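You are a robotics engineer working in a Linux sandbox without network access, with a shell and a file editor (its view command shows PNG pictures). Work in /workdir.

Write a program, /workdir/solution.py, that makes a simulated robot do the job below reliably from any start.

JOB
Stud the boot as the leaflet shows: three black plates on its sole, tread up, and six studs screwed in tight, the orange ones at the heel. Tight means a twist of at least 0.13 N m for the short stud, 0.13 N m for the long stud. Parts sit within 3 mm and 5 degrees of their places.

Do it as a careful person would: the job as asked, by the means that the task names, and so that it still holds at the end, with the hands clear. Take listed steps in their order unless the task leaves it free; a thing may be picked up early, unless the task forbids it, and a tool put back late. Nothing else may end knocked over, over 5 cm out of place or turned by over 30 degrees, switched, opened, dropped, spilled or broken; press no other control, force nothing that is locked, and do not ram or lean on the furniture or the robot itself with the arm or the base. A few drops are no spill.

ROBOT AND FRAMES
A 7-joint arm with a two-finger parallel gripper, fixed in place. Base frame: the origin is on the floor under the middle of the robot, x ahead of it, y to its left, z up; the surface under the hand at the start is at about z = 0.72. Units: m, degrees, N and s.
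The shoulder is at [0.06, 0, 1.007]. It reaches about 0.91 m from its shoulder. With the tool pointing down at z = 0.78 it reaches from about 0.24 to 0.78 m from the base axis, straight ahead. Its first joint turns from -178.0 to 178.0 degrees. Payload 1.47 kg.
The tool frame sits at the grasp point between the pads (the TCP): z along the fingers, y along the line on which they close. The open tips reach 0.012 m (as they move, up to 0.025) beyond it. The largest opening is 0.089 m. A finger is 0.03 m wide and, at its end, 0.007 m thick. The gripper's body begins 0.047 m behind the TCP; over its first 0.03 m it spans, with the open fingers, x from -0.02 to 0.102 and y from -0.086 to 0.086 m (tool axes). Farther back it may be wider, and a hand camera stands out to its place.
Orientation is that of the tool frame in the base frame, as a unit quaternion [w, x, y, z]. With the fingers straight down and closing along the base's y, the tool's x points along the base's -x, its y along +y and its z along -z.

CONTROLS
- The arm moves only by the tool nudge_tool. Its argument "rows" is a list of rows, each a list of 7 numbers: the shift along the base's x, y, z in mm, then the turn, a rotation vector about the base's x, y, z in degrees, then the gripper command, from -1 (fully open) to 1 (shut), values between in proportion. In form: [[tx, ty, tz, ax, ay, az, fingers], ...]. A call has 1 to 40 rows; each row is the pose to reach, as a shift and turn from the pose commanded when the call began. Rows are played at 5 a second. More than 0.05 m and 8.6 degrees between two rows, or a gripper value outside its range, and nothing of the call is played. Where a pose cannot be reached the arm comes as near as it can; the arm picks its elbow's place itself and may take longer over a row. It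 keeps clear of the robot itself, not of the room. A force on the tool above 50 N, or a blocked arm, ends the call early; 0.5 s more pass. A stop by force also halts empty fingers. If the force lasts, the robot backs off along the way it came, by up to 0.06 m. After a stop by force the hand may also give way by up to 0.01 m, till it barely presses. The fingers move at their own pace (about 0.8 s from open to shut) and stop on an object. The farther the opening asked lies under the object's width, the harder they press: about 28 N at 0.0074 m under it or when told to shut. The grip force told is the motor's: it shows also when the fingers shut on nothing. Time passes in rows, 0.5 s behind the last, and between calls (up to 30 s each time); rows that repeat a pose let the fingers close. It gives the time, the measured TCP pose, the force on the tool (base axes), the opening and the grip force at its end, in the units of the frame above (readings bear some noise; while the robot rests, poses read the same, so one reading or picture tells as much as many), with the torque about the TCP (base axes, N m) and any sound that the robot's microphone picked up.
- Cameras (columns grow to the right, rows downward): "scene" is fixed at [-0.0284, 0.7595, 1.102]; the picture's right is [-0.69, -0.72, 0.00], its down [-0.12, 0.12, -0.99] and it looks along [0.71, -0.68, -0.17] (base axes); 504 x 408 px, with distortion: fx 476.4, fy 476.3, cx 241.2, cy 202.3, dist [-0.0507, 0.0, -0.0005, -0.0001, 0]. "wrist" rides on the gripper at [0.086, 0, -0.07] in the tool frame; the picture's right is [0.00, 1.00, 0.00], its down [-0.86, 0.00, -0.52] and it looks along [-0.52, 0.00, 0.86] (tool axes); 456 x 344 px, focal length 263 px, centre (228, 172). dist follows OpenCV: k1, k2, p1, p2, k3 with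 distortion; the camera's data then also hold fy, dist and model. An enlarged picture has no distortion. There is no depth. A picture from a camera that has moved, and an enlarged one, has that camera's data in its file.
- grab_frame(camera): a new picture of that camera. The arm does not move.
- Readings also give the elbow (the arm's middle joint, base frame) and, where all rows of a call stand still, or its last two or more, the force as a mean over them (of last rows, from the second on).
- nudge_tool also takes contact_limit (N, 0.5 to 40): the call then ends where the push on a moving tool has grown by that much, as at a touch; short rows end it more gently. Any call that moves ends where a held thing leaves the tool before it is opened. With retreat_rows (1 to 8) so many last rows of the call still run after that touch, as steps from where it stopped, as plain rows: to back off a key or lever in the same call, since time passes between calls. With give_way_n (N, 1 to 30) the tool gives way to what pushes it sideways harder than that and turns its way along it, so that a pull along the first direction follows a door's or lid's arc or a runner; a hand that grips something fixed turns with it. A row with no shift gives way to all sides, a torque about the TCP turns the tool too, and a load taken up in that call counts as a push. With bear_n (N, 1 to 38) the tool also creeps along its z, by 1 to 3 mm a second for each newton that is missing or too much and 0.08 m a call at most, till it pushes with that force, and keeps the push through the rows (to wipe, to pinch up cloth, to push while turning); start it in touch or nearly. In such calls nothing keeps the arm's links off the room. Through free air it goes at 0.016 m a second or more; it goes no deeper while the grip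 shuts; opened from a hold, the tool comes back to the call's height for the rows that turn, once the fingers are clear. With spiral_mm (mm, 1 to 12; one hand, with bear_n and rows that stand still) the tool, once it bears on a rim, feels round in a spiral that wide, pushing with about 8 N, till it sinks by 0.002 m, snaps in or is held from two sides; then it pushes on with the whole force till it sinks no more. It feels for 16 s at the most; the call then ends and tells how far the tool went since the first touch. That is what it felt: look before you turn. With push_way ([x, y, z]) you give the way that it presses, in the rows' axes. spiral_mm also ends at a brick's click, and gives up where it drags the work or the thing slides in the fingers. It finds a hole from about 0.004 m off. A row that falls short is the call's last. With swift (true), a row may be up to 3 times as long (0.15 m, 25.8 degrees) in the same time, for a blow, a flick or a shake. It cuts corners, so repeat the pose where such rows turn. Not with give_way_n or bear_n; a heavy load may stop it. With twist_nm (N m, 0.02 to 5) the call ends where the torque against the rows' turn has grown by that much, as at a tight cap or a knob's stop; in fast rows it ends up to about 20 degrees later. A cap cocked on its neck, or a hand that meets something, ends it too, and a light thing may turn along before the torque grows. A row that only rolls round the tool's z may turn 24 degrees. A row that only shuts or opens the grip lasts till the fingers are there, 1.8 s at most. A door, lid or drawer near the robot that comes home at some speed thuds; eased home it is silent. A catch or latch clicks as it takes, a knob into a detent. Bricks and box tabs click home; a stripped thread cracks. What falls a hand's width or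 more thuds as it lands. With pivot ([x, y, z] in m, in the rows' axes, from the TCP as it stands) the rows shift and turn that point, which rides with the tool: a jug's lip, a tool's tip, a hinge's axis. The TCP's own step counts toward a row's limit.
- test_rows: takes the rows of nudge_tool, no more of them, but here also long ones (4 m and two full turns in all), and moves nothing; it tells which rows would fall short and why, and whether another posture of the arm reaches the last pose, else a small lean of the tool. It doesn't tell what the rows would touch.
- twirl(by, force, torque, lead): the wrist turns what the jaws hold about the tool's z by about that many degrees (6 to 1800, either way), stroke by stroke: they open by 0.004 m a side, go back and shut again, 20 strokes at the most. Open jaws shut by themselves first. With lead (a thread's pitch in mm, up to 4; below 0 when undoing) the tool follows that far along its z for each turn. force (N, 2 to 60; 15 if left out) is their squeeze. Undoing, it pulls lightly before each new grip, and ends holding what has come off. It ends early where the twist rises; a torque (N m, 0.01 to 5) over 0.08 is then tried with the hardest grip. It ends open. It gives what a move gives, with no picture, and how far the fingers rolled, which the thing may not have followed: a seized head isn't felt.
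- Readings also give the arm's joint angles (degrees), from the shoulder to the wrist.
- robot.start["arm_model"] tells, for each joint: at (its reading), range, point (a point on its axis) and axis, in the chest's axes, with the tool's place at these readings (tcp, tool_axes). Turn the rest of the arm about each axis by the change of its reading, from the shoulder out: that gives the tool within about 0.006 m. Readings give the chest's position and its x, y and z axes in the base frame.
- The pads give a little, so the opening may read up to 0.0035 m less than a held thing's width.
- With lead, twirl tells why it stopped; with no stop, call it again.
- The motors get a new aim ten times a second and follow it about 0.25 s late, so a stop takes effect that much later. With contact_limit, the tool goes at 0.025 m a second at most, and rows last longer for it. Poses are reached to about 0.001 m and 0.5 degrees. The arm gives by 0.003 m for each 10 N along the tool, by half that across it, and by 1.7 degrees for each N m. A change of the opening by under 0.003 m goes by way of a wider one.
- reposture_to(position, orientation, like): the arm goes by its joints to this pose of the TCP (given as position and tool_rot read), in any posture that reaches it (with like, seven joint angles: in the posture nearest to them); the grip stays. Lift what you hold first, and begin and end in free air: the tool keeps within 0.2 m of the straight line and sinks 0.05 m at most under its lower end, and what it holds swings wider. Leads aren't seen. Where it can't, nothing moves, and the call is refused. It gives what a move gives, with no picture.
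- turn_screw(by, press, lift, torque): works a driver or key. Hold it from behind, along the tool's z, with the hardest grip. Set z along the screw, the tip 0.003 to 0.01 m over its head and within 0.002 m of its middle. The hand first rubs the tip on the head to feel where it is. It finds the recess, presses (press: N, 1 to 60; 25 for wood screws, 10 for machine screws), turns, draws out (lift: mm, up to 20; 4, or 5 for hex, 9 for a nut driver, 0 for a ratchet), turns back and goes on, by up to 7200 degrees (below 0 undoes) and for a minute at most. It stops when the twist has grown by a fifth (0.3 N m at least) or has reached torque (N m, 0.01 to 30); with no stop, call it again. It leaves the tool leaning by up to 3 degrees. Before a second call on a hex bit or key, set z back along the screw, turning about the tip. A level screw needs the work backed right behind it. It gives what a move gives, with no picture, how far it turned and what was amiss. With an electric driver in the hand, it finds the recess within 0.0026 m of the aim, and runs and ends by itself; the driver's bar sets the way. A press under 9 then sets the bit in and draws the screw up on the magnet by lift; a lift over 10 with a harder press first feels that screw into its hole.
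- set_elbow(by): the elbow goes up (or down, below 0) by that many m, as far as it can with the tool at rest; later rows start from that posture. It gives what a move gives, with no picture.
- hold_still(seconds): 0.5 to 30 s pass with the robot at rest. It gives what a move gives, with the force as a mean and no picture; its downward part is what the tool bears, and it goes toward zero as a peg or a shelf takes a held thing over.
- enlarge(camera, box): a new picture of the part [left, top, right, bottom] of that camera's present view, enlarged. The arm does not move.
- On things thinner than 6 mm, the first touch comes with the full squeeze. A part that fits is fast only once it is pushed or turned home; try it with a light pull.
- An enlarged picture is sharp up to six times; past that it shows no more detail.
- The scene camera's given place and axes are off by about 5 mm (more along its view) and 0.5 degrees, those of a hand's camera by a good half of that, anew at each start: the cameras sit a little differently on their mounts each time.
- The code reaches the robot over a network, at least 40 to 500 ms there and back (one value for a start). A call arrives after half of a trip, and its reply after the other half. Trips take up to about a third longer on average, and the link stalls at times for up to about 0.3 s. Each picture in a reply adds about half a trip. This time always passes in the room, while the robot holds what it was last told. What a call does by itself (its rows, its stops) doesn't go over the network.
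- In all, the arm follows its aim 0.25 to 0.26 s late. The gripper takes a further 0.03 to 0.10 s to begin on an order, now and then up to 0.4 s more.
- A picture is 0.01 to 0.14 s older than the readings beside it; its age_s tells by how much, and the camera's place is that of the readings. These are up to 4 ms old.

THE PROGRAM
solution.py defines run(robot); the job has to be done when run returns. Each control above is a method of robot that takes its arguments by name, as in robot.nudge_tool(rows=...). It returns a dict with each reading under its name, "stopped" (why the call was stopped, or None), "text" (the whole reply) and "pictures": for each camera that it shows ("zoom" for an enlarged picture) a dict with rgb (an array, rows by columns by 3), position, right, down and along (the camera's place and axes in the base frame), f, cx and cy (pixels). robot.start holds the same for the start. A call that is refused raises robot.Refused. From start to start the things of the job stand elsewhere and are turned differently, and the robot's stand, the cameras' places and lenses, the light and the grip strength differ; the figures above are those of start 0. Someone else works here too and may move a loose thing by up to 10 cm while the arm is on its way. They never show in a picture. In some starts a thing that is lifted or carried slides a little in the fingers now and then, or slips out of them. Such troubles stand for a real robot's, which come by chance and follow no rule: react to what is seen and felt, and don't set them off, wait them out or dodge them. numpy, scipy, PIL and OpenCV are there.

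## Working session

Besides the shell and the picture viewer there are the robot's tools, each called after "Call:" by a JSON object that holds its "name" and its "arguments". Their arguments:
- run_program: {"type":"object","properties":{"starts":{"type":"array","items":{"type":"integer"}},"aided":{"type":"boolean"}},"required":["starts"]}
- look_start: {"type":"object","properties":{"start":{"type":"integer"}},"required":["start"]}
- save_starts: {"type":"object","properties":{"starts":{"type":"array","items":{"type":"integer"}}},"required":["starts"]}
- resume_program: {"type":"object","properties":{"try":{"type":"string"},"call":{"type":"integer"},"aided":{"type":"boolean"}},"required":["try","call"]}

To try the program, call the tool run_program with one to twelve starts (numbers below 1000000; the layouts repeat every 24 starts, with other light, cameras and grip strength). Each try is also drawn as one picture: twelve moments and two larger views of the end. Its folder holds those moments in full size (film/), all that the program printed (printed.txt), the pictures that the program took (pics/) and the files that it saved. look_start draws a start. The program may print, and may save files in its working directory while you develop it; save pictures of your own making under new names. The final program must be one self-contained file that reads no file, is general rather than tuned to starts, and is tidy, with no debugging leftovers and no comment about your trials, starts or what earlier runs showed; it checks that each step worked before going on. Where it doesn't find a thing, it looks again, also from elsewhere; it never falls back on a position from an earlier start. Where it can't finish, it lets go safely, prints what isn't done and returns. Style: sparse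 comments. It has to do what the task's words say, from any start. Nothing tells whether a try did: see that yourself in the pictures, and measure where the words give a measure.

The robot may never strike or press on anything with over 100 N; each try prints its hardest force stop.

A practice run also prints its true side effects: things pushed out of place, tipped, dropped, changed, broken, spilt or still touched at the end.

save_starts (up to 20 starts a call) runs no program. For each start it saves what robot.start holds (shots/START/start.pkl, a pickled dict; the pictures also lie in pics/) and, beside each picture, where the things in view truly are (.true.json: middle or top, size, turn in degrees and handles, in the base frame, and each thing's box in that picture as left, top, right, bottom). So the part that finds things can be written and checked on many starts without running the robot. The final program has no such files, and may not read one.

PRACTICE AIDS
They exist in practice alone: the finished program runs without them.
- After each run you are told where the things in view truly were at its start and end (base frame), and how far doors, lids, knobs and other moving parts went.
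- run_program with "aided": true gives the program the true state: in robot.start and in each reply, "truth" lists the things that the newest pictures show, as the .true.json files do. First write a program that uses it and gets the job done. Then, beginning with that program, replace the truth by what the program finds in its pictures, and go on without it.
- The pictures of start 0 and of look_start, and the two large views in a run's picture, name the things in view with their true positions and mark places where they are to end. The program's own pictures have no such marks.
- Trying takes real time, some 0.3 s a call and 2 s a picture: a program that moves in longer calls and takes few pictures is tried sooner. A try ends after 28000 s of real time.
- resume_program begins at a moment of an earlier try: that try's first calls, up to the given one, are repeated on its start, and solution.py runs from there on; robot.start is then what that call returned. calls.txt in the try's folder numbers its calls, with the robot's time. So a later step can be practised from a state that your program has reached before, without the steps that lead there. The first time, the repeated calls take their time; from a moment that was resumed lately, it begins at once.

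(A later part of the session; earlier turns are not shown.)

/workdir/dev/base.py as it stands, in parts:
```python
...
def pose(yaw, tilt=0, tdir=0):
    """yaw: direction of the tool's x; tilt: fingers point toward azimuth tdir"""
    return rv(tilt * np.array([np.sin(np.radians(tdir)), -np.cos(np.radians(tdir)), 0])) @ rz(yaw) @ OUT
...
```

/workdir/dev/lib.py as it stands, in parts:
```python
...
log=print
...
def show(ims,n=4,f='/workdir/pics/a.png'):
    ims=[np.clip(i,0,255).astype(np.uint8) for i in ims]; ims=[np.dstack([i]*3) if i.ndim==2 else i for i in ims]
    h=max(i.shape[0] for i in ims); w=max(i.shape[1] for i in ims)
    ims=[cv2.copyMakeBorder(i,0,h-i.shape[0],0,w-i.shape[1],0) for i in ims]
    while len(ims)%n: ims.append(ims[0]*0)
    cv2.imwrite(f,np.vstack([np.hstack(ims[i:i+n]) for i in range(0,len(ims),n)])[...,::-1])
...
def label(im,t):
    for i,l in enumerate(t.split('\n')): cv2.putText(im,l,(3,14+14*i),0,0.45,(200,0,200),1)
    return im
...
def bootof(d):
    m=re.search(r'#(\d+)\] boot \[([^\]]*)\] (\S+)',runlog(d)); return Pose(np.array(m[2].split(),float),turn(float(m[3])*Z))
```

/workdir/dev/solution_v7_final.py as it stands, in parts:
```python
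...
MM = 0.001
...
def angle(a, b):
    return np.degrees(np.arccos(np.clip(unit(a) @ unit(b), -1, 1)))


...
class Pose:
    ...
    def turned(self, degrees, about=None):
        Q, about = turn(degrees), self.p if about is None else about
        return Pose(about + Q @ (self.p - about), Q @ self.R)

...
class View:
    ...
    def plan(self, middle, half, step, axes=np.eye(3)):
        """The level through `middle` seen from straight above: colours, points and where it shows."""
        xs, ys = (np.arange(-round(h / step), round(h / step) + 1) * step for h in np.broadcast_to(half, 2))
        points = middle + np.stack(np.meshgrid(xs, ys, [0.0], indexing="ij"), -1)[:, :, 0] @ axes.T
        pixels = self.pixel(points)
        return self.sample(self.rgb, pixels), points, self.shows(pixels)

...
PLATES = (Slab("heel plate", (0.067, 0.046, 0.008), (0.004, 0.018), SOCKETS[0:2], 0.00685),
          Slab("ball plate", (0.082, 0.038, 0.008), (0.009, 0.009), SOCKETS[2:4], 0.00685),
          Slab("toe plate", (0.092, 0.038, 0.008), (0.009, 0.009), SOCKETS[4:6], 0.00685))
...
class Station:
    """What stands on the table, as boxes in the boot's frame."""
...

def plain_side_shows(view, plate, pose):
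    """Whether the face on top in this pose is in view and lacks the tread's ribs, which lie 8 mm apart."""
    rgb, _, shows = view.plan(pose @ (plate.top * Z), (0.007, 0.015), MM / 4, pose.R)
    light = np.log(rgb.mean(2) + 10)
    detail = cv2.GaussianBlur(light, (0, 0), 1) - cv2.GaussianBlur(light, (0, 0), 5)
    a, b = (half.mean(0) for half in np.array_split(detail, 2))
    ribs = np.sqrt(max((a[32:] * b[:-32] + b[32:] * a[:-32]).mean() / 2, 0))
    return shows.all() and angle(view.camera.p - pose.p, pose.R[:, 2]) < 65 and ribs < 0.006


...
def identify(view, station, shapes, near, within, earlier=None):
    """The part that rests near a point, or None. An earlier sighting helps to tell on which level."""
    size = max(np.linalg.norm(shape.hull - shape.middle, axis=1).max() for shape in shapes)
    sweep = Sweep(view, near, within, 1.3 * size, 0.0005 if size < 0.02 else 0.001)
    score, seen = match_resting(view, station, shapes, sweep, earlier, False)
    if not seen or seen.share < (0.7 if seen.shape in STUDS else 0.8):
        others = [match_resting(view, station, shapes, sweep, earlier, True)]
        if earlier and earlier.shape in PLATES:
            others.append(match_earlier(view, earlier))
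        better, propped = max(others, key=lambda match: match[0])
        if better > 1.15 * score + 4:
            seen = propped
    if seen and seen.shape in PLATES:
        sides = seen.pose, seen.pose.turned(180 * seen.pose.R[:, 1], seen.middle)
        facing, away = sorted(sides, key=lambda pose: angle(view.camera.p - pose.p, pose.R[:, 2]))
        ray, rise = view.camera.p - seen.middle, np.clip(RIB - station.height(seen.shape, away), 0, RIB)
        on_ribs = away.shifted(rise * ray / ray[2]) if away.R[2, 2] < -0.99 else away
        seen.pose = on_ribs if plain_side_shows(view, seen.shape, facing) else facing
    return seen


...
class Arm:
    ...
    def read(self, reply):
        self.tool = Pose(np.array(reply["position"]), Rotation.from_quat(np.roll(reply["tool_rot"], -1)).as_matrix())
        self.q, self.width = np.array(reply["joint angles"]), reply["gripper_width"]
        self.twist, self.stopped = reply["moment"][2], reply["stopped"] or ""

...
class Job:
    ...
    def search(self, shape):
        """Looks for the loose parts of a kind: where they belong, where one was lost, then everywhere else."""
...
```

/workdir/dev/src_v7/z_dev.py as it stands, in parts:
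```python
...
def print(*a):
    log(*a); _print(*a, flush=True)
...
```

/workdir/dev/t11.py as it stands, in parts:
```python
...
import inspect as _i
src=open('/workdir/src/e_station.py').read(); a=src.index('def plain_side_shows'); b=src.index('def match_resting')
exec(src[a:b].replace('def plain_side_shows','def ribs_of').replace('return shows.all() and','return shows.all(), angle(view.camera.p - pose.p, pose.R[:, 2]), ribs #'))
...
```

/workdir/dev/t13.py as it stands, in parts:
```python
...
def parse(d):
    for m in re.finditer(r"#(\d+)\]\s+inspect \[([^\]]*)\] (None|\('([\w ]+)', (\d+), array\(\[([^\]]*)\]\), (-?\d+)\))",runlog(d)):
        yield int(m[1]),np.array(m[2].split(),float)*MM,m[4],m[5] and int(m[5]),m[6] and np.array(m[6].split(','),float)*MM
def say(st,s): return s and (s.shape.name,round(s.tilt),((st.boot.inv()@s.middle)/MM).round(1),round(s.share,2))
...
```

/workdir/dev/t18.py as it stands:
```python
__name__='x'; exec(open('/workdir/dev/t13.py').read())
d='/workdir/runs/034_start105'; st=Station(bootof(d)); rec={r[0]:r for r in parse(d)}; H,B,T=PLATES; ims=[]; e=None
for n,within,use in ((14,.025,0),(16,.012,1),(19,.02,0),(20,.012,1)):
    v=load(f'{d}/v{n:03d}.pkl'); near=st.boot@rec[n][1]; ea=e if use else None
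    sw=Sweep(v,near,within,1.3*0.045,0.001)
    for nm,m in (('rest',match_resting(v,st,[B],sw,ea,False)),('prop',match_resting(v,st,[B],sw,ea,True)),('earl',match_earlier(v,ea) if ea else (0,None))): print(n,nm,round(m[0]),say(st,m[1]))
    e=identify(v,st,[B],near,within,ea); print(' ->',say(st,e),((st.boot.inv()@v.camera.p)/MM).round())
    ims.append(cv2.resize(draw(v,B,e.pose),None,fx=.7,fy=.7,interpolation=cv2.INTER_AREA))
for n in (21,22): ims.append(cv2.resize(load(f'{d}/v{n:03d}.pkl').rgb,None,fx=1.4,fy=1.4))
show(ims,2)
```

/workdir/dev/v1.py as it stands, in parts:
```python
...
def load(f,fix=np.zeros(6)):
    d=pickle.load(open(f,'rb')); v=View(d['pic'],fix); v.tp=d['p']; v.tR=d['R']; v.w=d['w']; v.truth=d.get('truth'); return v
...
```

```bash
cd /workdir; cat > dev/t20.py <<'E'
__name__='x'; exec(open('/workdir/dev/t13.py').read())
d='/workdir/runs/036_start24'; st=Station(bootof(d)); rec={r[0]:r for r in parse(d)}; H,B,T=PLATES; ims=[]; e=None
def ribs(view, plate, pose):
    rgb, _, shows = view.plan(pose @ (plate.top * Z), (0.007, 0.015), MM / 4, pose.R)
    light = np.log(rgb.mean(2) + 10)
    detail = cv2.GaussianBlur(light, (0, 0), 1) - cv2.GaussianBlur(light, (0, 0), 5)
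    a, b = (half.mean(0) for half in np.array_split(detail, 2))
    return shows.mean().round(2), round(angle(view.camera.p - pose.p, pose.R[:, 2])), np.sqrt(max((a[32:] * b[:-32] + b[32:] * a[:-32]).mean() / 2, 0)).round(4)
for n,within,use in ((73,.025,0),(74,.012,1),(75,.012,1),(80,.025,0),(81,.012,1),(82,.012,1)):
    v=load(f'{d}/v{n:03d}.pkl'); near=st.boot@rec[n][1]; ea=e if use else None
    e=identify(v,st,[T],near,within,ea)
    sides = e.pose, e.pose.turned(180 * e.pose.R[:, 1], e.middle)
    facing=min(sides, key=lambda pose: angle(v.camera.p - pose.p, pose.R[:, 2]))
    print(n,say(st,e),ribs(v,T,facing))
    ims.append(label(np.clip(v.rgb*1.6,0,255).astype(np.uint8),str(n)))
show(ims,3)
E
python3 dev/t20.py
```

```text
73 ('toe plate', 171, array([-41.8, 206.8,  21.9]), 0.9) (1.0, 17, 0.0)
74 ('toe plate', 8, array([-41. , 206.4,  21.6]), 0.77) (1.0, 72, 0.0018)
75 ('toe plate', 172, array([-41.4, 206.6,  21.2]), 0.87) (1.0, 46, 0.0)
80 ('toe plate', 170, array([-53.8, 217.6,  22.1]), 0.89) (1.0, 14, 0.0003)
81 ('toe plate', 12, array([-53.1, 218.2,  24.6]), 0.76) (1.0, 71, 0.0)
82 ('toe plate', 168, array([-54.5, 218.3,  24.2]), 0.82) (1.0, 27, 0.0)
```

View /workdir/pics/a.png

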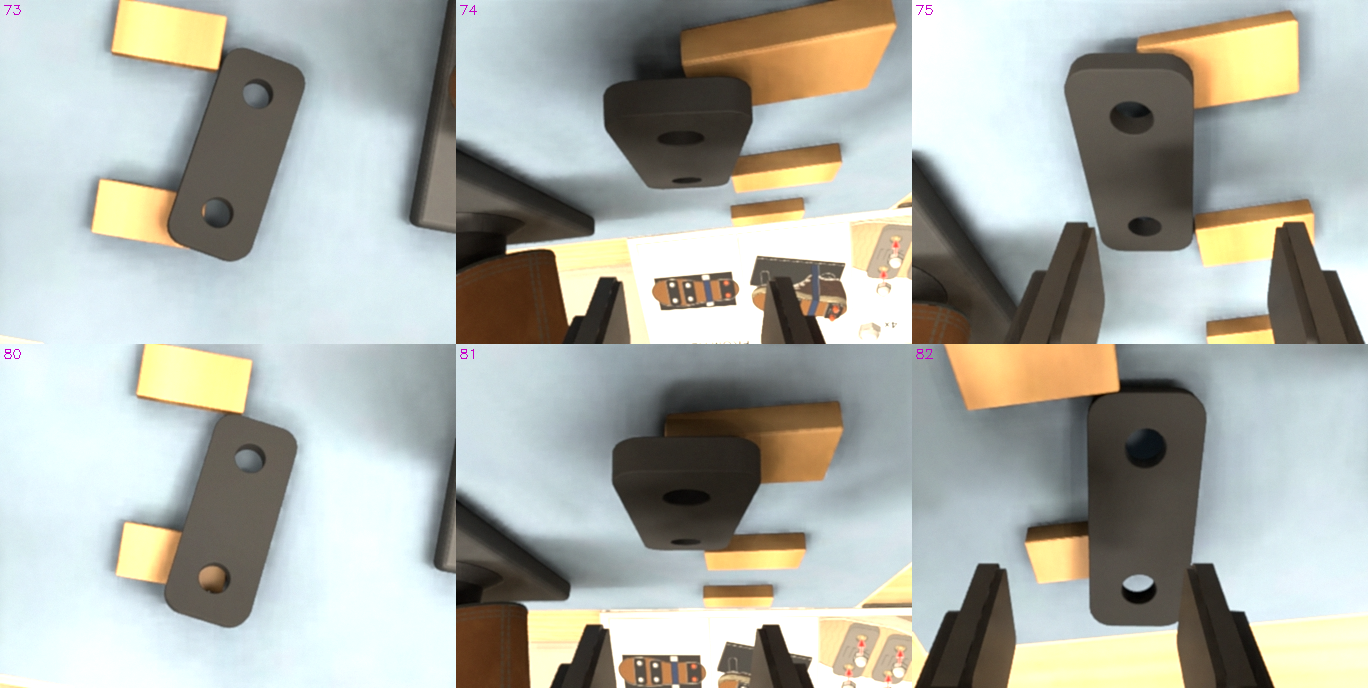

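```bash
cd /workdir; python3 - <<'E'
p='src/e_station.py'; s=open(p).read()
s=s.replace('''def plain_side_shows(view, plate, pose):
    """Whether the face on top in this pose is in view and lacks the tread's ribs, which lie 8 mm apart."""''','''def plain_side_shows(view, plate, pose, if_hidden=False):
    """Whether the face on top in this pose lacks the tread's ribs, which lie 8 mm apart."""''')
s=s.replace('''    return shows.all() and angle(view.camera.p - pose.p, pose.R[:, 2]) < 65 and ribs < 0.006
''','''    return ribs < 0.006 if shows.all() and angle(view.camera.p - pose.p, pose.R[:, 2]) < 65 else if_hidden
''')
s=s.replace('''        seen.pose = on_ribs if plain_side_shows(view, seen.shape, facing) else facing
''','''        was_plain = earlier and earlier.pose.R[:, 2] @ away.R[:, 2] > 0.8
        seen.pose = on_ribs if plain_side_shows(view, seen.shape, facing, was_plain) else facing
''')
open(p,'w').write(s)
E
python3 dev/t20.py; python3 dev/build.py final; cp solution.py dev/solution_v7_final.py; rm -rf dev/src_v7; cp -r src dev/src_v7
awk 'length>120' solution.py | wc -l
python3 - <<'E'
import ast,re,builtins
s=open('/workdir/solution.py').read(); t=ast.parse(s)
defs=set(); 
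for n in ast.walk(t):
    if isinstance(n,(ast.FunctionDef,ast.ClassDef)): defs.add(n.name)
    if isinstance(n,ast.Name) and isinstance(n.ctx,ast.Store): defs.add(n.id)
    if isinstance(n,ast.arg): defs.add(n.arg)
    if isinstance(n,ast.alias): defs.add(n.asname or n.name)
    if isinstance(n,ast.ExceptHandler) and n.name: defs.add(n.name)
print('unused',[d for d in defs if len(re.findall(r'\b'+d+r'\b',s))<2])
print('undefined',{n.id for n in ast.walk(t) if isinstance(n,ast.Name) and n.id not in defs and not hasattr(builtins,n.id)})
print([l for l in s.splitlines() if re.search(r'open\(|truth|pickle',l)])
E
diff dev/solution_v6_final.py solution.py | grep -c '^>'
```

```text
73 ('toe plate', 171, array([-41.8, 206.8,  21.9]), 0.9) (1.0, 17, 0.0)
74 ('toe plate', 172, array([-45.3, 207.2,  23.6]), 0.77) (1.0, 72, 0.0012)
75 ('toe plate', 172, array([-41.4, 206.6,  21.2]), 0.87) (1.0, 46, 0.0)
80 ('toe plate', 170, array([-53.8, 217.6,  22.1]), 0.89) (1.0, 14, 0.0003)
81 ('toe plate', 168, array([-53.1, 218.2,  24.6]), 0.76) (1.0, 71, 0.0)
82 ('toe plate', 168, array([-54.5, 218.3,  24.2]), 0.83) (1.0, 27, 0.0)
1786 lines
0
unused ['__matmul__', '__getitem__', 'run']
undefined set()
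[]
60
```

```bash
cd /workdir; sed -i 's/if away.R\[2, 2\] < -0.99 else away/if away.R[2, 2] < -0.998 else away/' src/e_station.py; python3 dev/t20.py; python3 dev/t18.py | grep -- '->'; python3 dev/build.py final; cp solution.py dev/solution_v7_final.py; rm -rf dev/src_v7; cp -r src dev/src_v7; grep -c DEV solution.py
```

```text
73 ('toe plate', 171, array([-41.8, 206.8,  21.9]), 0.9) (1.0, 17, 0.0)
74 ('toe plate', 172, array([-41. , 206.4,  21.6]), 0.77) (1.0, 72, 0.0018)
75 ('toe plate', 172, array([-41.4, 206.6,  21.2]), 0.87) (1.0, 46, 0.0)
80 ('toe plate', 170, array([-53.8, 217.6,  22.1]), 0.89) (1.0, 14, 0.0003)
81 ('toe plate', 168, array([-53.1, 218.2,  24.6]), 0.76) (1.0, 71, 0.0)
82 ('toe plate', 168, array([-54.5, 218.3,  24.2]), 0.83) (1.0, 27, 0.0)
 -> ('ball plate', 180, array([128.5, 266.8,  17. ]), 0.94) [-75. 241. 386.]
 -> ('ball plate', 179, array([127.4, 265.7,  17.1]), 0.8) [ -4. 246.  82.]
 -> ('ball plate', 90, array([-210.1,  323.6,   19.8]), 0.88) [-223.  294.  170.]
 -> ('ball plate', 90, array([-209.3,  322.9,   26.7]), 0.88) [-211.  312.  184.]
1786 lines
0
```

Call:
{"name": "run_program", "arguments": {"starts": [108,109,110,111,112,113,114,115,116,117,118,119]}}

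```text
start 108: the program ran to its end; ended at 1609 s after 670 calls; force stops 0; side effects: none; picture: runs/037_start108/film.png
truly, at the start (base frame, m): toe plate middle [0.53, 0.36, 0.746], turned -2.0 degrees; heel plate middle [0.61, 0.366, 0.746], turned 3.0 degrees; ball plate middle [0.69, 0.358, 0.746], turned 0.0 degrees; short stud middle [0.465, -0.133, 0.742], turned -136.0 degrees; short stud middle [0.615, -0.05, 0.742], turned 88.0 degrees; short stud middle [0.561, -0.189, 0.739], turned 97.0 degrees; short stud middle [0.709, -0.196, 0.742], turned 85.0 degrees; long stud middle [0.501, -0.187, 0.745], turned -33.0 degrees; long stud middle [0.659, -0.047, 0.74], turned 95.0 degrees
truly, at the end (base frame, m): toe plate middle [0.602, 0.051, 0.902], turned -90.0 degrees; heel plate middle [0.606, 0.222, 0.902], turned -91.0 degrees; ball plate middle [0.605, 0.102, 0.902], turned 89.0 degrees; short stud middle [0.629, 0.102, 0.911], turned -105.0 degrees; short stud middle [0.574, 0.052, 0.911], turned 127.0 degrees; short stud middle [0.63, 0.051, 0.911], turned -174.0 degrees; short stud middle [0.581, 0.102, 0.911], turned 76.0 degrees; long stud middle [0.584, 0.222, 0.913], turned -34.0 degrees; long stud middle [0.627, 0.222, 0.913], turned 144.0 degrees; boot on its last middle [0.605, 0.12, 0.818], turned -90.0 degrees; boot stud work board middle [0.605, 0.12, 0.731], turned -90.0 degrees
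Trouble: the heel plate slipped out
Done: heel plate.
Done: ball plate.
Done: toe plate.
Done: stud 1 of the heel plate, 0.28 N m.
Done: stud 2 of the heel plate, 0.28 N m.
Done: stud 1 of the ball plate, 0.28 N m.
Done: stud 2 of the ball plate, 0.29 N m.
Done: stud 1 of the toe plate, 0.23 N m.
Done: stud 2 of the toe plate, 0.25 N m.

start 109: the program ran to its end; ended at 1449 s after 557 calls; force stops 0; side effects: none; picture: runs/037_start109/film.png
truly, at the start (base frame, m): toe plate middle [0.53, 0.26, 0.746], turned -2.0 degrees; heel plate middle [0.61, 0.265, 0.746], turned 3.0 degrees; ball plate middle [0.69, 0.258, 0.746], turned 0.0 degrees; short stud middle [0.518, -0.212, 0.739], turned -92.0 degrees; short stud middle [0.617, -0.19, 0.748], turned -73.0 degrees; short stud middle [0.672, -0.349, 0.731], turned 34.0 degrees; short stud middle [0.736, -0.332, 0.731], turned -51.0 degrees; long stud middle [0.596, -0.385, 0.729], turned 11.0 degrees; long stud middle [0.804, -0.157, 0.729], turned 100.0 degrees; boot on its last middle [0.605, 0.02, 0.818], turned -90.0 degrees
truly, at the end (base frame, m): toe plate middle [0.603, -0.049, 0.902], turned -90.0 degrees; heel plate middle [0.605, 0.122, 0.902], turned -91.0 degrees; ball plate middle [0.605, 0.002, 0.902], turned -90.0 degrees; short stud middle [0.63, -0.048, 0.911], turned 1.0 degrees; short stud middle [0.581, 0.002, 0.911], turned -53.0 degrees; short stud middle [0.629, 0.002, 0.911], turned 7.0 degrees; short stud middle [0.574, -0.048, 0.911], turned 3.0 degrees; long stud middle [0.584, 0.122, 0.913], turned -166.0 degrees; long stud middle [0.627, 0.122, 0.913], turned 13.0 degrees; boot on its last middle [0.605, 0.02, 0.818], turned -90.0 degrees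; boot stud work board middle [0.605, 0.02, 0.731], turned -90.0 degrees
Done: heel plate.
Done: ball plate.
Done: toe plate.
Done: stud 1 of the heel plate, 0.33 N m.
Done: stud 2 of the heel plate, 0.27 N m.
Done: stud 1 of the ball plate, 0.28 N m.
Done: stud 2 of the ball plate, 0.28 N m.
Done: stud 1 of the toe plate, 0.28 N m.
Done: stud 2 of the toe plate, 0.26 N m.

start 110: the program ran to its end; ended at 1756 s after 630 calls; force stops 0; side effects: none; picture: runs/037_start110/film.png
truly, at the start (base frame, m): toe plate middle [0.53, 0.46, 0.746], turned -2.0 degrees; heel plate middle [0.61, 0.466, 0.746], turned 3.0 degrees; ball plate middle [0.69, 0.458, 0.746], turned 0.0 degrees; short stud middle [0.522, 0.002, 0.742], turned -94.0 degrees; short stud middle [0.647, 0.047, 0.739], turned 169.0 degrees; short stud middle [0.632, -0.155, 0.731], turned 89.0 degrees; short stud middle [0.739, -0.112, 0.742], turned 129.0 degrees; long stud middle [0.562, -0.139, 0.734], turned -139.0 degrees; long stud middle [0.732, 0.012, 0.745], turned -113.0 degrees; boot on its last middle [0.605, 0.22, 0.818], turned -90.0 degrees
truly, at the end (base frame, m): toe plate middle [0.602, 0.151, 0.902], turned 90.0 degrees; heel plate middle [0.605, 0.322, 0.902], turned -91.0 degrees; ball plate middle [0.605, 0.202, 0.902], turned -91.0 degrees; short stud middle [0.629, 0.202, 0.911], turned -99.0 degrees; short stud middle [0.63, 0.151, 0.911], turned 72.0 degrees; short stud middle [0.574, 0.152, 0.911], turned 73.0 degrees; short stud middle [0.581, 0.202, 0.911], turned 144.0 degrees; long stud middle [0.627, 0.322, 0.913], turned -33.0 degrees; long stud middle [0.584, 0.322, 0.913], turned -92.0 degrees; boot on its last middle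 [0.605, 0.22, 0.818], turned -90.0 degrees; boot stud work board middle [0.605, 0.22, 0.731], turned -90.0 degrees
Done: heel plate.
Done: ball plate.
Done: toe plate.
Done: stud 1 of the heel plate, 0.32 N m.
Done: stud 2 of the heel plate, 0.31 N m.
Done: stud 1 of the ball plate, 0.34 N m.
Done: stud 2 of the ball plate, 0.34 N m.
Done: stud 1 of the toe plate, 0.32 N m.
Done: stud 2 of the toe plate, 0.33 N m.

start 111: the program ran to its end; ended at 1545 s after 579 calls; force stops 0; side effects: none; picture: runs/037_start111/film.png
truly, at the start (base frame, m): toe plate middle [0.53, 0.21, 0.746], turned -2.0 degrees; heel plate middle [0.61, 0.215, 0.746], turned 3.0 degrees; ball plate middle [0.69, 0.208, 0.746], turned 0.0 degrees; short stud middle [0.498, -0.225, 0.742], turned 157.0 degrees; short stud middle [0.554, -0.208, 0.742], turned -16.0 degrees; short stud middle [0.616, -0.427, 0.729], turned 174.0 degrees; short stud middle [0.65, -0.405, 0.731], turned 29.0 degrees; long stud middle [0.465, -0.268, 0.745], turned -12.0 degrees; long stud middle [0.679, -0.24, 0.75], turned -5.0 degrees; boot on its last middle [0.605, -0.03, 0.818], turned -90.0 degrees
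truly, at the end (base frame, m): toe plate middle [0.603, -0.099, 0.902], turned -90.0 degrees; heel plate middle [0.605, 0.072, 0.902], turned -91.0 degrees; ball plate middle [0.605, -0.048, 0.902], turned -90.0 degrees; short stud middle [0.581, -0.048, 0.911], turned -176.0 degrees; short stud middle [0.574, -0.098, 0.911], turned -7.0 degrees; short stud middle [0.629, -0.048, 0.911], turned -116.0 degrees; short stud middle [0.63, -0.098, 0.911], turned 117.0 degrees; long stud middle [0.584, 0.073, 0.913], turned -47.0 degrees; long stud middle [0.627, 0.072, 0.913], turned 9.0 degrees; boot on its last middle [0.605, -0.03, 0.818], turned -90.0 degrees; boot stud work board middle [0.605, -0.03, 0.731], turned -90.0 degrees
Done: heel plate.
Done: ball plate.
Done: toe plate.
Done: stud 1 of the heel plate, 0.31 N m.
Done: stud 2 of the heel plate, 0.27 N m.
Done: stud 1 of the ball plate, 0.28 N m.
Done: stud 2 of the ball plate, 0.27 N m.
Done: stud 1 of the toe plate, 0.27 N m.
Done: stud 2 of the toe plate, 0.29 N m.

start 112: the program ran to its end; ended at 1596 s after 628 calls; force stops 0; side effects: none; picture: runs/037_start112/film.png
truly, at the start (base frame, m): toe plate middle [0.53, 0.46, 0.746], turned -2.0 degrees; heel plate middle [0.61, 0.465, 0.746], turned 3.0 degrees; ball plate middle [0.69, 0.458, 0.746], turned 0.0 degrees; short stud middle [0.519, -0.005, 0.742], turned 17.0 degrees; short stud middle [0.621, 0.039, 0.742], turned 156.0 degrees; short stud middle [0.637, -0.09, 0.739], turned 161.0 degrees; short stud middle [0.749, -0.119, 0.742], turned 117.0 degrees; long stud middle [0.549, -0.096, 0.74], turned -165.0 degrees; long stud middle [0.778, 0.049, 0.729], turned 153.0 degrees; yellow duster middle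 [0.535, -0.348, 0.74]
truly, at the end (base frame, m): toe plate middle [0.603, 0.151, 0.902], turned 90.0 degrees; heel plate middle [0.606, 0.322, 0.902], turned -91.0 degrees; ball plate middle [0.605, 0.202, 0.902], turned -90.0 degrees; short stud middle [0.629, 0.202, 0.911], turned 24.0 degrees; short stud middle [0.574, 0.152, 0.911], turned -107.0 degrees; short stud middle [0.63, 0.152, 0.911], turned -104.0 degrees; short stud middle [0.581, 0.202, 0.911], turned 149.0 degrees; long stud middle [0.584, 0.323, 0.913], turned -27.0 degrees; long stud middle [0.627, 0.322, 0.913], turned 150.0 degrees; boot on its last middle [0.605, 0.22, 0.818], turned -90.0 degrees; boot stud work board middle [0.605, 0.22, 0.731], turned -90.0 degrees
Done: heel plate.
Done: ball plate.
Done: toe plate.
Done: stud 1 of the heel plate, 0.33 N m.
Done: stud 2 of the heel plate, 0.29 N m.
Done: stud 1 of the ball plate, 0.30 N m.
Done: stud 2 of the ball plate, 0.30 N m.
Done: stud 1 of the toe plate, 0.29 N m.
Done: stud 2 of the toe plate, 0.27 N m.

start 113: the program ran to its end; ended at 1533 s after 551 calls; force stops 0; side effects: none; picture: runs/037_start113/film.png
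truly, at the start (base frame, m): toe plate middle [0.53, 0.26, 0.746], turned -2.0 degrees; heel plate middle [0.61, 0.265, 0.746], turned 3.0 degrees; ball plate middle [0.69, 0.258, 0.746], turned 0.0 degrees; short stud middle [0.577, -0.154, 0.739], turned -11.0 degrees; short stud middle [0.617, -0.19, 0.748], turned -73.0 degrees; short stud middle [0.617, -0.252, 0.748], turned -56.0 degrees; short stud middle [0.721, -0.269, 0.742], turned -69.0 degrees; long stud middle [0.57, -0.284, 0.745], turned 35.0 degrees; long stud middle [0.747, -0.11, 0.745], turned -64.0 degrees; boot on its last middle [0.605, 0.02, 0.818], turned -90.0 degrees
truly, at the end (base frame, m): toe plate middle [0.602, -0.049, 0.902], turned -90.0 degrees; heel plate middle [0.605, 0.122, 0.902], turned -91.0 degrees; ball plate middle [0.605, 0.002, 0.902], turned -90.0 degrees; short stud middle [0.63, -0.048, 0.911], turned -177.0 degrees; short stud middle [0.581, 0.002, 0.911], turned -53.0 degrees; short stud middle [0.629, 0.002, 0.911], turned -52.0 degrees; short stud middle [0.574, -0.048, 0.911], turned -180.0 degrees; long stud middle [0.627, 0.123, 0.913], turned 134.0 degrees; long stud middle [0.584, 0.123, 0.913], turned -165.0 degrees; boot on its last middle [0.605, 0.02, 0.818], turned -90.0 degrees; boot stud work board middle [0.605, 0.02, 0.731], turned -90.0 degrees
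Trouble: the hand met something on its way in
Done: heel plate.
Done: ball plate.
Done: toe plate.
Done: stud 1 of the heel plate, 0.33 N m.
Done: stud 2 of the heel plate, 0.28 N m.
Done: stud 1 of the ball plate, 0.29 N m.
Done: stud 2 of the ball plate, 0.29 N m.
Done: stud 1 of the toe plate, 0.28 N m.
Done: stud 2 of the toe plate, 0.29 N m.

start 114: the program ran to its end; ended at 1684 s after 621 calls; force stops 0; side effects: none; picture: runs/037_start114/film.png
truly, at the start (base frame, m): toe plate middle [0.53, 0.46, 0.746], turned -2.0 degrees; heel plate middle [0.61, 0.465, 0.746], turned 3.0 degrees; ball plate middle [0.69, 0.458, 0.746], turned 0.0 degrees; short stud middle [0.506, 0.002, 0.742], turned 72.0 degrees; short stud middle [0.616, 0.047, 0.739], turned 99.0 degrees; short stud middle [0.604, -0.146, 0.731], turned -78.0 degrees; short stud middle [0.731, -0.104, 0.742], turned -74.0 degrees; long stud middle [0.551, -0.161, 0.734], turned 168.0 degrees; long stud middle [0.682, 0.039, 0.745], turned 156.0 degrees; boot on its last middle [0.605, 0.22, 0.818], turned -90.0 degrees
truly, at the end (base frame, m): toe plate middle [0.603, 0.151, 0.902], turned -90.0 degrees; heel plate middle [0.606, 0.322, 0.902], turned -91.0 degrees; ball plate middle [0.605, 0.202, 0.902], turned -91.0 degrees; short stud middle [0.574, 0.152, 0.911], turned -88.0 degrees; short stud middle [0.63, 0.151, 0.911], turned 132.0 degrees; short stud middle [0.629, 0.202, 0.911], turned -99.0 degrees; short stud middle [0.581, 0.202, 0.911], turned -36.0 degrees; long stud middle [0.628, 0.322, 0.913], turned 26.0 degrees; long stud middle [0.585, 0.323, 0.913], turned -151.0 degrees; boot on its last middle [0.605, 0.22, 0.818], turned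 -90.0 degrees; boot stud work board middle [0.605, 0.22, 0.731], turned -90.0 degrees
Trouble: the ball plate slipped out
Trouble: the stud does not enter the block
Done: heel plate.
Done: ball plate.
Done: toe plate.
Done: stud 1 of the heel plate, 0.38 N m.
Done: stud 2 of the heel plate, 0.40 N m.
Done: stud 1 of the ball plate, 0.32 N m.
Done: stud 2 of the ball plate, 0.31 N m.
Done: stud 1 of the toe plate, 0.32 N m.
Done: stud 2 of the toe plate, 0.33 N m.

start 115: the program ran to its end; ended at 1388 s after 539 calls; force stops 0; side effects: none; picture: runs/037_start115/film.png
truly, at the start (base frame, m): toe plate middle [0.53, 0.46, 0.746], turned -2.0 degrees; heel plate middle [0.61, 0.465, 0.746], turned 3.0 degrees; ball plate middle [0.69, 0.458, 0.746], turned 0.0 degrees; short stud middle [0.555, 0.01, 0.748], turned -90.0 degrees; short stud middle [0.617, 0.044, 0.742], turned -167.0 degrees; short stud middle [0.655, -0.088, 0.739], turned 12.0 degrees; short stud middle [0.777, -0.062, 0.731], turned 35.0 degrees; long stud middle [0.592, -0.13, 0.734], turned -149.0 degrees; long stud middle [0.747, 0.06, 0.745], turned 141.0 degrees; boot on its last middle [0.605, 0.22, 0.818], turned -90.0 degrees; boot stud work board middle [0.605, 0.22, 0.731], turned -90.0 degrees
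truly, at the end (base frame, m): toe plate middle [0.603, 0.151, 0.902], turned 90.0 degrees; heel plate middle [0.605, 0.322, 0.902], turned -91.0 degrees; ball plate middle [0.605, 0.202, 0.902], turned -90.0 degrees; short stud middle [0.581, 0.202, 0.911], turned -35.0 degrees; short stud middle [0.575, 0.151, 0.911], turned -101.0 degrees; short stud middle [0.631, 0.151, 0.911], turned 74.0 degrees; short stud middle [0.629, 0.202, 0.911], turned 24.0 degrees; long stud middle [0.627, 0.322, 0.913], turned -33.0 degrees; long stud middle [0.584, 0.322, 0.913], turned 90.0 degrees; boot on its last middle [0.605, 0.22, 0.818], turned -90.0 degrees; boot stud work board middle [0.605, 0.22, 0.731], turned -90.0 degrees
Done: heel plate.
Done: ball plate.
Done: toe plate.
Done: stud 1 of the heel plate, 0.36 N m.
Done: stud 2 of the heel plate, 0.36 N m.
Done: stud 1 of the ball plate, 0.32 N m.
Done: stud 2 of the ball plate, 0.34 N m.
Done: stud 1 of the toe plate, 0.28 N m.
Done: stud 2 of the toe plate, 0.30 N m.

start 116: the program ran to its end; ended at 1393 s after 534 calls; force stops 0; side effects: none; picture: runs/037_start116/film.png
truly, at the start (base frame, m): toe plate middle [0.53, 0.26, 0.746], turned -2.0 degrees; heel plate middle [0.61, 0.265, 0.746], turned 3.0 degrees; ball plate middle [0.69, 0.258, 0.746], turned 0.0 degrees; short stud middle [0.48, -0.206, 0.742], turned 159.0 degrees; short stud middle [0.576, -0.152, 0.739], turned 179.0 degrees; short stud middle [0.588, -0.316, 0.742], turned -58.0 degrees; short stud middle [0.719, -0.227, 0.742], turned 148.0 degrees; long stud middle [0.516, -0.33, 0.734], turned 92.0 degrees; long stud middle [0.692, -0.156, 0.745], turned -54.0 degrees
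truly, at the end (base frame, m): toe plate middle [0.603, -0.049, 0.902], turned -90.0 degrees; heel plate middle [0.605, 0.122, 0.902], turned -91.0 degrees; ball plate middle [0.605, 0.002, 0.902], turned -90.0 degrees; short stud middle [0.629, 0.002, 0.911], turned -174.0 degrees; short stud middle [0.631, -0.049, 0.911], turned 0.0 degrees; short stud middle [0.581, 0.002, 0.911], turned -55.0 degrees; short stud middle [0.575, -0.048, 0.911], turned 120.0 degrees; long stud middle [0.627, 0.122, 0.913], turned 130.0 degrees; long stud middle [0.584, 0.122, 0.913], turned -47.0 degrees; boot on its last middle [0.605, 0.02, 0.818], turned -90.0 degrees; boot stud work board middle [0.605, 0.02, 0.731], turned -90.0 degrees
Done: heel plate.
Done: ball plate.
Done: toe plate.
Done: stud 1 of the heel plate, 0.39 N m.
Done: stud 2 of the heel plate, 0.37 N m.
Done: stud 1 of the ball plate, 0.32 N m.
Done: stud 2 of the ball plate, 0.32 N m.
Done: stud 1 of the toe plate, 0.31 N m.
Done: stud 2 of the toe plate, 0.33 N m.

start 117: the program ran to its end; ended at 1470 s after 494 calls; force stops 0; side effects: none; picture: runs/037_start117/film.png
truly, at the start (base frame, m): toe plate middle [0.53, 0.26, 0.746], turned -2.0 degrees; heel plate middle [0.61, 0.265, 0.746], turned 3.0 degrees; ball plate middle [0.69, 0.258, 0.746], turned 0.0 degrees; short stud middle [0.448, -0.219, 0.731], turned 43.0 degrees; short stud middle [0.617, -0.19, 0.748], turned -73.0 degrees; short stud middle [0.623, -0.281, 0.742], turned -20.0 degrees; short stud middle [0.649, -0.349, 0.731], turned 89.0 degrees; long stud middle [0.555, -0.309, 0.745], turned 4.0 degrees; long stud middle [0.679, -0.19, 0.75], turned -5.0 degrees; boot on its last middle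 [0.605, 0.02, 0.818], turned -90.0 degrees
truly, at the end (base frame, m): toe plate middle [0.603, -0.049, 0.902], turned -90.0 degrees; heel plate middle [0.605, 0.122, 0.902], turned -91.0 degrees; ball plate middle [0.605, 0.002, 0.902], turned -91.0 degrees; short stud middle [0.575, -0.048, 0.911], turned 1.0 degrees; short stud middle [0.581, 0.002, 0.911], turned -56.0 degrees; short stud middle [0.631, -0.049, 0.911], turned 0.0 degrees; short stud middle [0.629, 0.002, 0.911], turned 64.0 degrees; long stud middle [0.584, 0.122, 0.913], turned -48.0 degrees; long stud middle [0.627, 0.122, 0.913], turned 9.0 degrees; boot on its last middle [0.605, 0.02, 0.818], turned -90.0 degrees; boot stud work board middle [0.605, 0.02, 0.731], turned -90.0 degrees
Done: heel plate.
Done: ball plate.
Done: toe plate.
Done: stud 1 of the heel plate, 0.37 N m.
Done: stud 2 of the heel plate, 0.38 N m.
Done: stud 1 of the ball plate, 0.32 N m.
Done: stud 2 of the ball plate, 0.36 N m.
Done: stud 1 of the toe plate, 0.32 N m.
Done: stud 2 of the toe plate, 0.33 N m.

start 118: the program ran to its end; ended at 1548 s after 612 calls; force stops 0; side effects: none; picture: runs/037_start118/film.png
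truly, at the start (base frame, m): toe plate middle [0.53, 0.26, 0.746], turned -2.0 degrees; heel plate middle [0.61, 0.265, 0.746], turned 3.0 degrees; ball plate middle [0.69, 0.258, 0.746], turned 0.0 degrees; short stud middle [0.541, -0.15, 0.742], turned -83.0 degrees; short stud middle [0.617, -0.19, 0.748], turned -73.0 degrees; short stud middle [0.609, -0.29, 0.742], turned -70.0 degrees; short stud middle [0.689, -0.293, 0.742], turned 63.0 degrees; long stud middle [0.544, -0.297, 0.74], turned 88.0 degrees; long stud middle [0.766, -0.176, 0.734], turned -108.0 degrees
truly, at the end (base frame, m): toe plate middle [0.603, -0.049, 0.902], turned -90.0 degrees; heel plate middle [0.605, 0.122, 0.902], turned -91.0 degrees; ball plate middle [0.605, 0.002, 0.902], turned -90.0 degrees; short stud middle [0.63, -0.048, 0.911], turned 3.0 degrees; short stud middle [0.581, 0.002, 0.911], turned -53.0 degrees; short stud middle [0.574, -0.048, 0.911], turned 3.0 degrees; short stud middle [0.629, 0.002, 0.911], turned 126.0 degrees; long stud middle [0.627, 0.122, 0.913], turned -48.0 degrees; long stud middle [0.584, 0.123, 0.913], turned -106.0 degrees; boot on its last middle [0.605, 0.02, 0.818], turned -90.0 degrees; boot stud work board middle [0.605, 0.02, 0.731], turned -90.0 degrees
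Done: heel plate.
Done: ball plate.
Done: toe plate.
Done: stud 1 of the heel plate, 0.33 N m.
Done: stud 2 of the heel plate, 0.29 N m.
Done: stud 1 of the ball plate, 0.26 N m.
Done: stud 2 of the ball plate, 0.34 N m.
Done: stud 1 of the toe plate, 0.30 N m.
Done: stud 2 of the toe plate, 0.27 N m.

start 119: the program ran to its end; ended at 1761 s after 663 calls; force stops 0; side effects: none; picture: runs/037_start119/film.png
truly, at the start (base frame, m): toe plate middle [0.53, 0.16, 0.746], turned -2.0 degrees; heel plate middle [0.61, 0.165, 0.746], turned 3.0 degrees; ball plate middle [0.69, 0.158, 0.746], turned 0.0 degrees; short stud middle [0.445, -0.309, 0.728], turned -75.0 degrees; short stud middle [0.596, -0.252, 0.739], turned -81.0 degrees; short stud middle [0.594, -0.414, 0.742], turned 40.0 degrees; short stud middle [0.658, -0.393, 0.742], turned 49.0 degrees; long stud middle [0.505, -0.436, 0.734], turned 27.0 degrees; long stud middle [0.668, -0.25, 0.745], turned 115.0 degrees
truly, at the end (base frame, m): toe plate middle [0.603, -0.148, 0.902], turned -90.0 degrees; heel plate middle [0.605, 0.023, 0.902], turned -91.0 degrees; ball plate middle [0.605, -0.098, 0.902], turned -91.0 degrees; short stud middle [0.574, -0.148, 0.911], turned 50.0 degrees; short stud middle [0.63, -0.148, 0.911], turned 111.0 degrees; short stud middle [0.581, -0.098, 0.911], turned 55.0 degrees; short stud middle [0.629, -0.098, 0.911], turned 116.0 degrees; long stud middle [0.584, 0.023, 0.913], turned 62.0 degrees; long stud middle [0.627, 0.023, 0.913], turned -180.0 degrees; boot on its last middle [0.605, -0.08, 0.818], turned -90.0 degrees; boot stud work board middle [0.605, -0.08, 0.731], turned -90.0 degrees
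Done: heel plate.
Done: ball plate.
Done: toe plate.
Done: stud 1 of the heel plate, 0.34 N m.
Done: stud 2 of the heel plate, 0.31 N m.
Done: stud 1 of the ball plate, 0.37 N m.
Done: stud 2 of the ball plate, 0.37 N m.
Done: stud 1 of the toe plate, 0.30 N m.
Done: stud 2 of the toe plate, 0.28 N m.
```

```bash
cd /workdir; cmp solution.py dev/solution_v7_final.py && cmp solution.py runs/037_start119/solution.py && echo same; for s in 108 113 114; do echo "== $s"; cat runs/037_start$s/printed.txt | head -4; done; head -5 runs/037_start113/calls.txt | cut -c1-250; ls runs/037_start113 runs/037_start113/film; ls runs/037_start113/pics | wc -l
```

```text
same
== 108
Trouble: the heel plate slipped out
Done: heel plate.
Done: ball plate.
Done: toe plate.
== 113
Trouble: the hand met something on its way in
Done: heel plate.
Done: ball plate.
Done: toe plate.
== 114
Trouble: the ball plate slipped out
Trouble: the stud does not enter the block
Done: heel plate.
Done: ball plate.
1 4.0 s reposture_to
2 5.2 s nudge_tool
3 5.4 s grab_frame
4 7.1 s reposture_to
5 8.3 s nudge_tool
runs/037_start113:
calls.txt
film
film.png
pics
printed.txt
solution.py

runs/037_start113/film:
00_0s.png
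01_43s.png
02_77s.png
03_114s.png
04_162s.png
05_227s.png
06_385s.png
07_565s.png
08_855s.png
09_1085s.png
10_1304s.png
11_1533s.png
190
```

View /workdir/runs/037_start114/film.png

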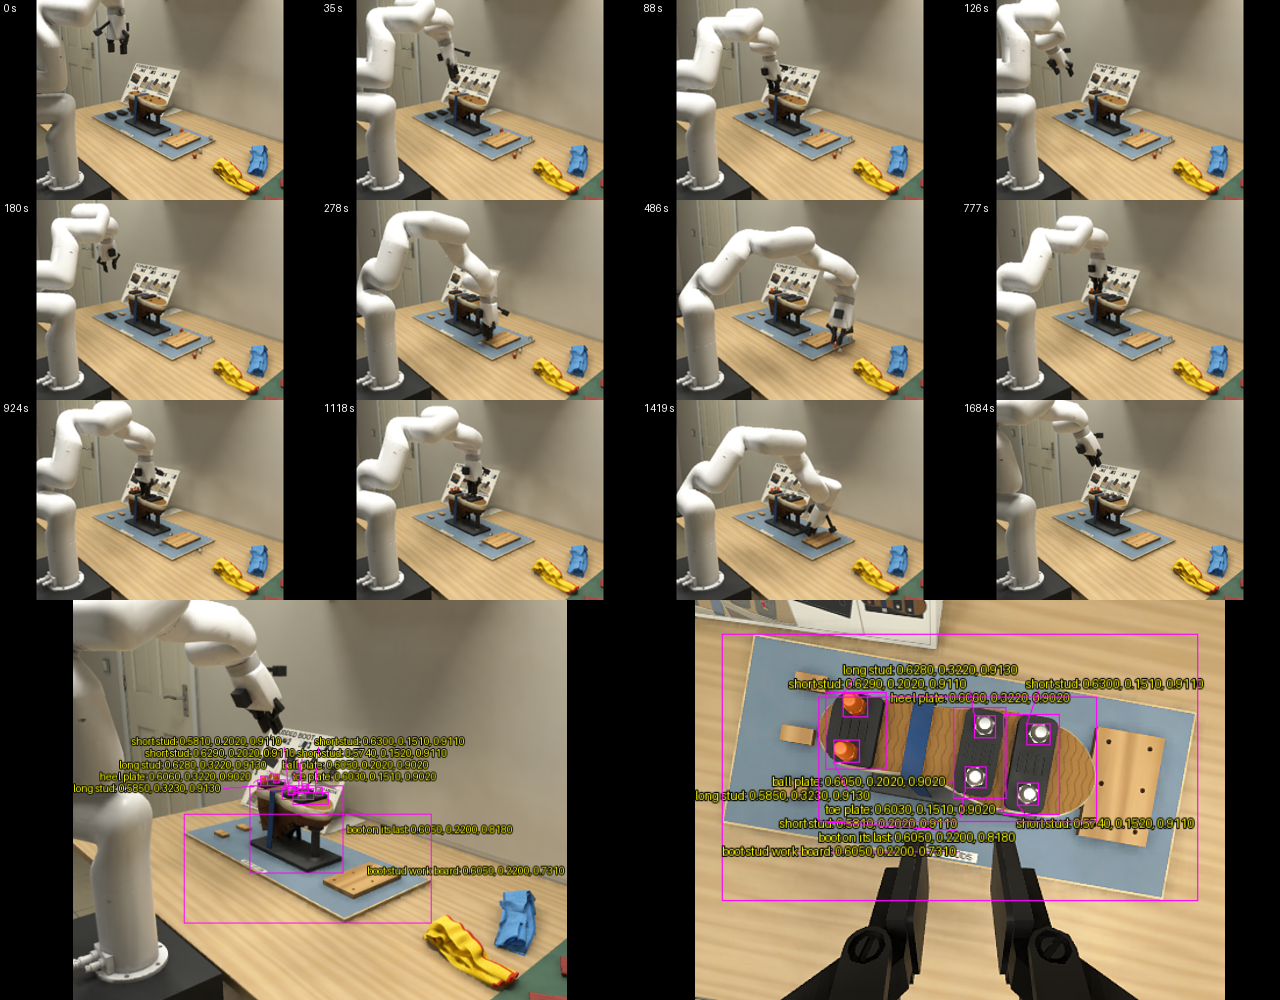

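```bash
cd /workdir; ls runs/037_start113/pics | head -4; cat runs/037_start113/pics/$(ls runs/037_start113/pics | grep json | tail -1) | head -c 700; echo; grep -v "s [a-z_]*$" runs/037_start113/calls.txt | cut -c1-140 | head -30; echo; grep -v "s [a-z_]*$" runs/037_start114/calls.txt | cut -c1-140 | head -40
```

```text
000_scene.json
000_scene.png
000_wrist.json
000_wrist.png
{"position": [0.6983, 0.0046, 1.0033], "right": [0.6167, -0.7872, -0.004], "down": [-0.672, -0.5291, 0.5181], "along": [-0.41, -0.3168, -0.8553], "f": 852.0, "cx": 203.7, "cy": -15.6, "age_s": 0.129}
```

```bash
cd /workdir; cat > dev/t21.py <<'E'
import glob,json,cv2,numpy as np
ys=dict(zip(range(108,120),(.12,.02,.22,-.03,.22,.02,.22,.22,.02,.02,.02,-.08)))
tiles=[]
for s,y in ys.items():
    row=[]
    for dx,dy in ((0,.1022),(0,-.018),(-.0026,-.0685)):
        c=np.array([.605+dx,y+dy,.905]); g=np.stack(np.meshgrid(np.linspace(-.05,.05,300),np.linspace(.024,-.024,144),[0.],indexing='ij'),-1)[:,:,0]+c
        got=np.zeros((300,144,3),np.uint8)
        for f in sorted(glob.glob(f'runs/037_start{s}/pics/*zoom*.json')):
            j=json.load(open(f)); d=(g-j['position'])@np.array([j['right'],j['down'],j['along']]).T
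            px=(np.array([j['cx'],j['cy']])+j['f']*d[...,:2]/d[...,2:]).astype(np.float32)
            ok=((px>0)&(px<[456,344])).all(-1)
            if 0<d[...,2].mean()<.17 and ok[100:200].all() and ok.mean()>.85:
                got=cv2.remap(cv2.imread(f[:-4]+'png'),px,None,cv2.INTER_LINEAR)
        m=np.median(got[110:190,40:100])+1
        row.append(np.clip((got-m)*(150/m)+100,0,255).astype(np.uint8))
    t=np.hstack(row); cv2.putText(t,str(s),(4,18),0,.6,(255,0,255),2); tiles.append(cv2.copyMakeBorder(t,0,6,0,10,0))
cv2.imwrite('pics/treads.png',np.vstack([np.hstack(tiles[i:i+4]) for i in (0,4,8)]))
E
python3 dev/t21.py
```

```text
(no output)
```

View /workdir/pics/treads.png

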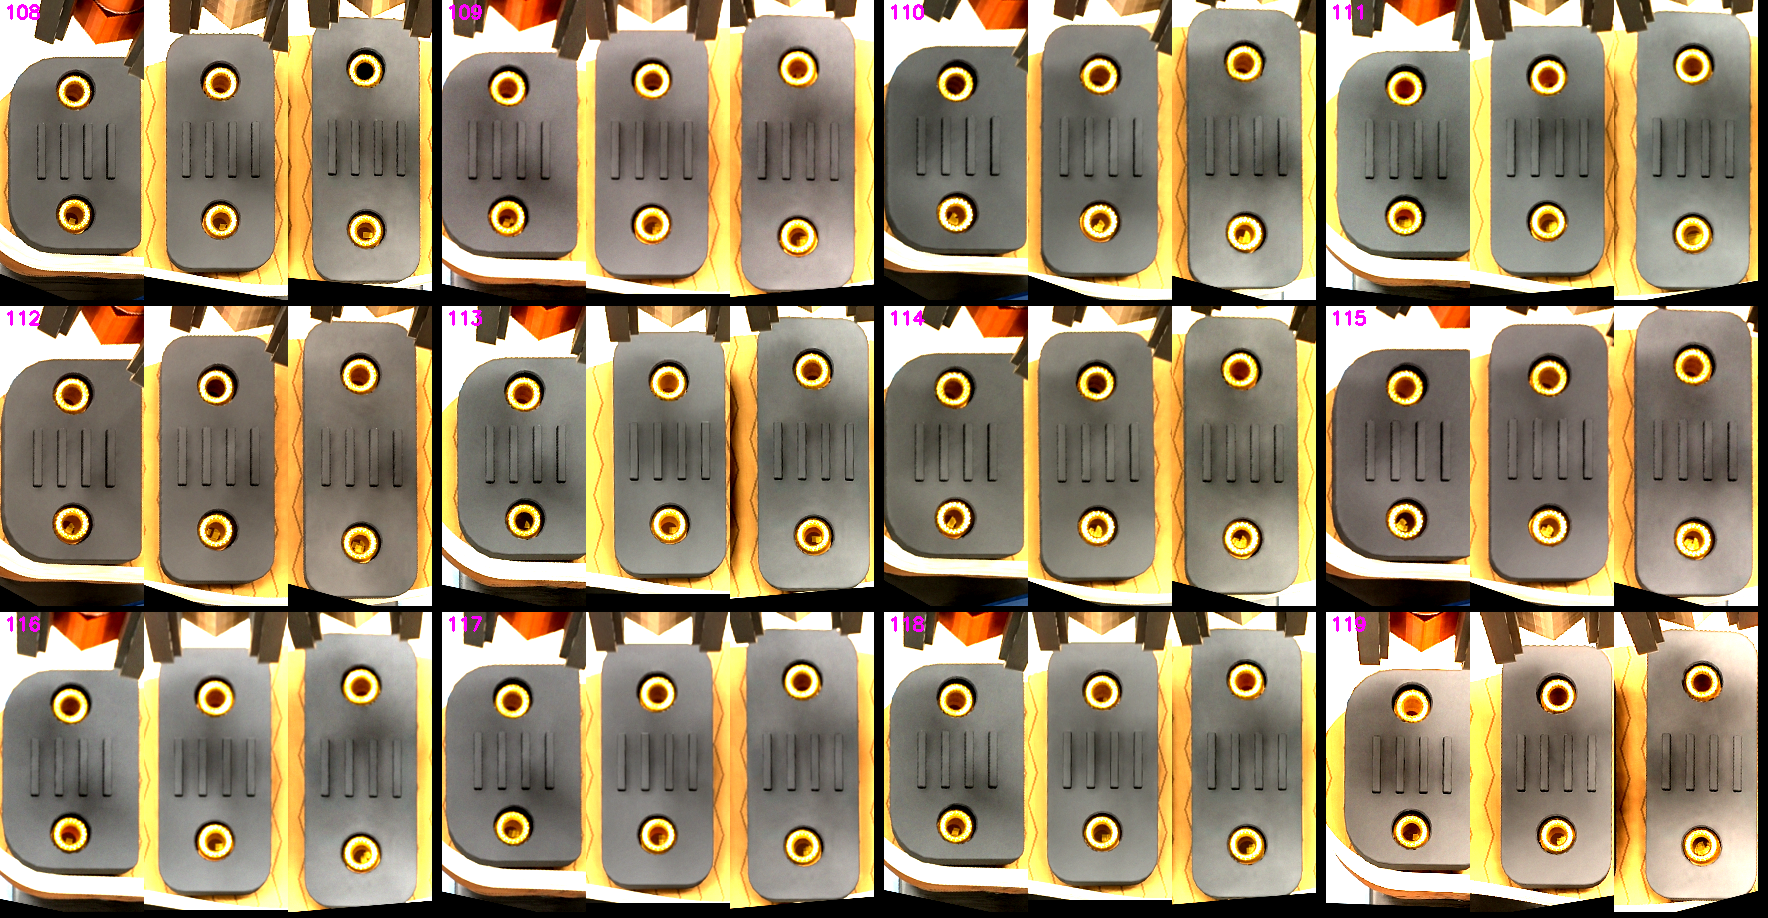

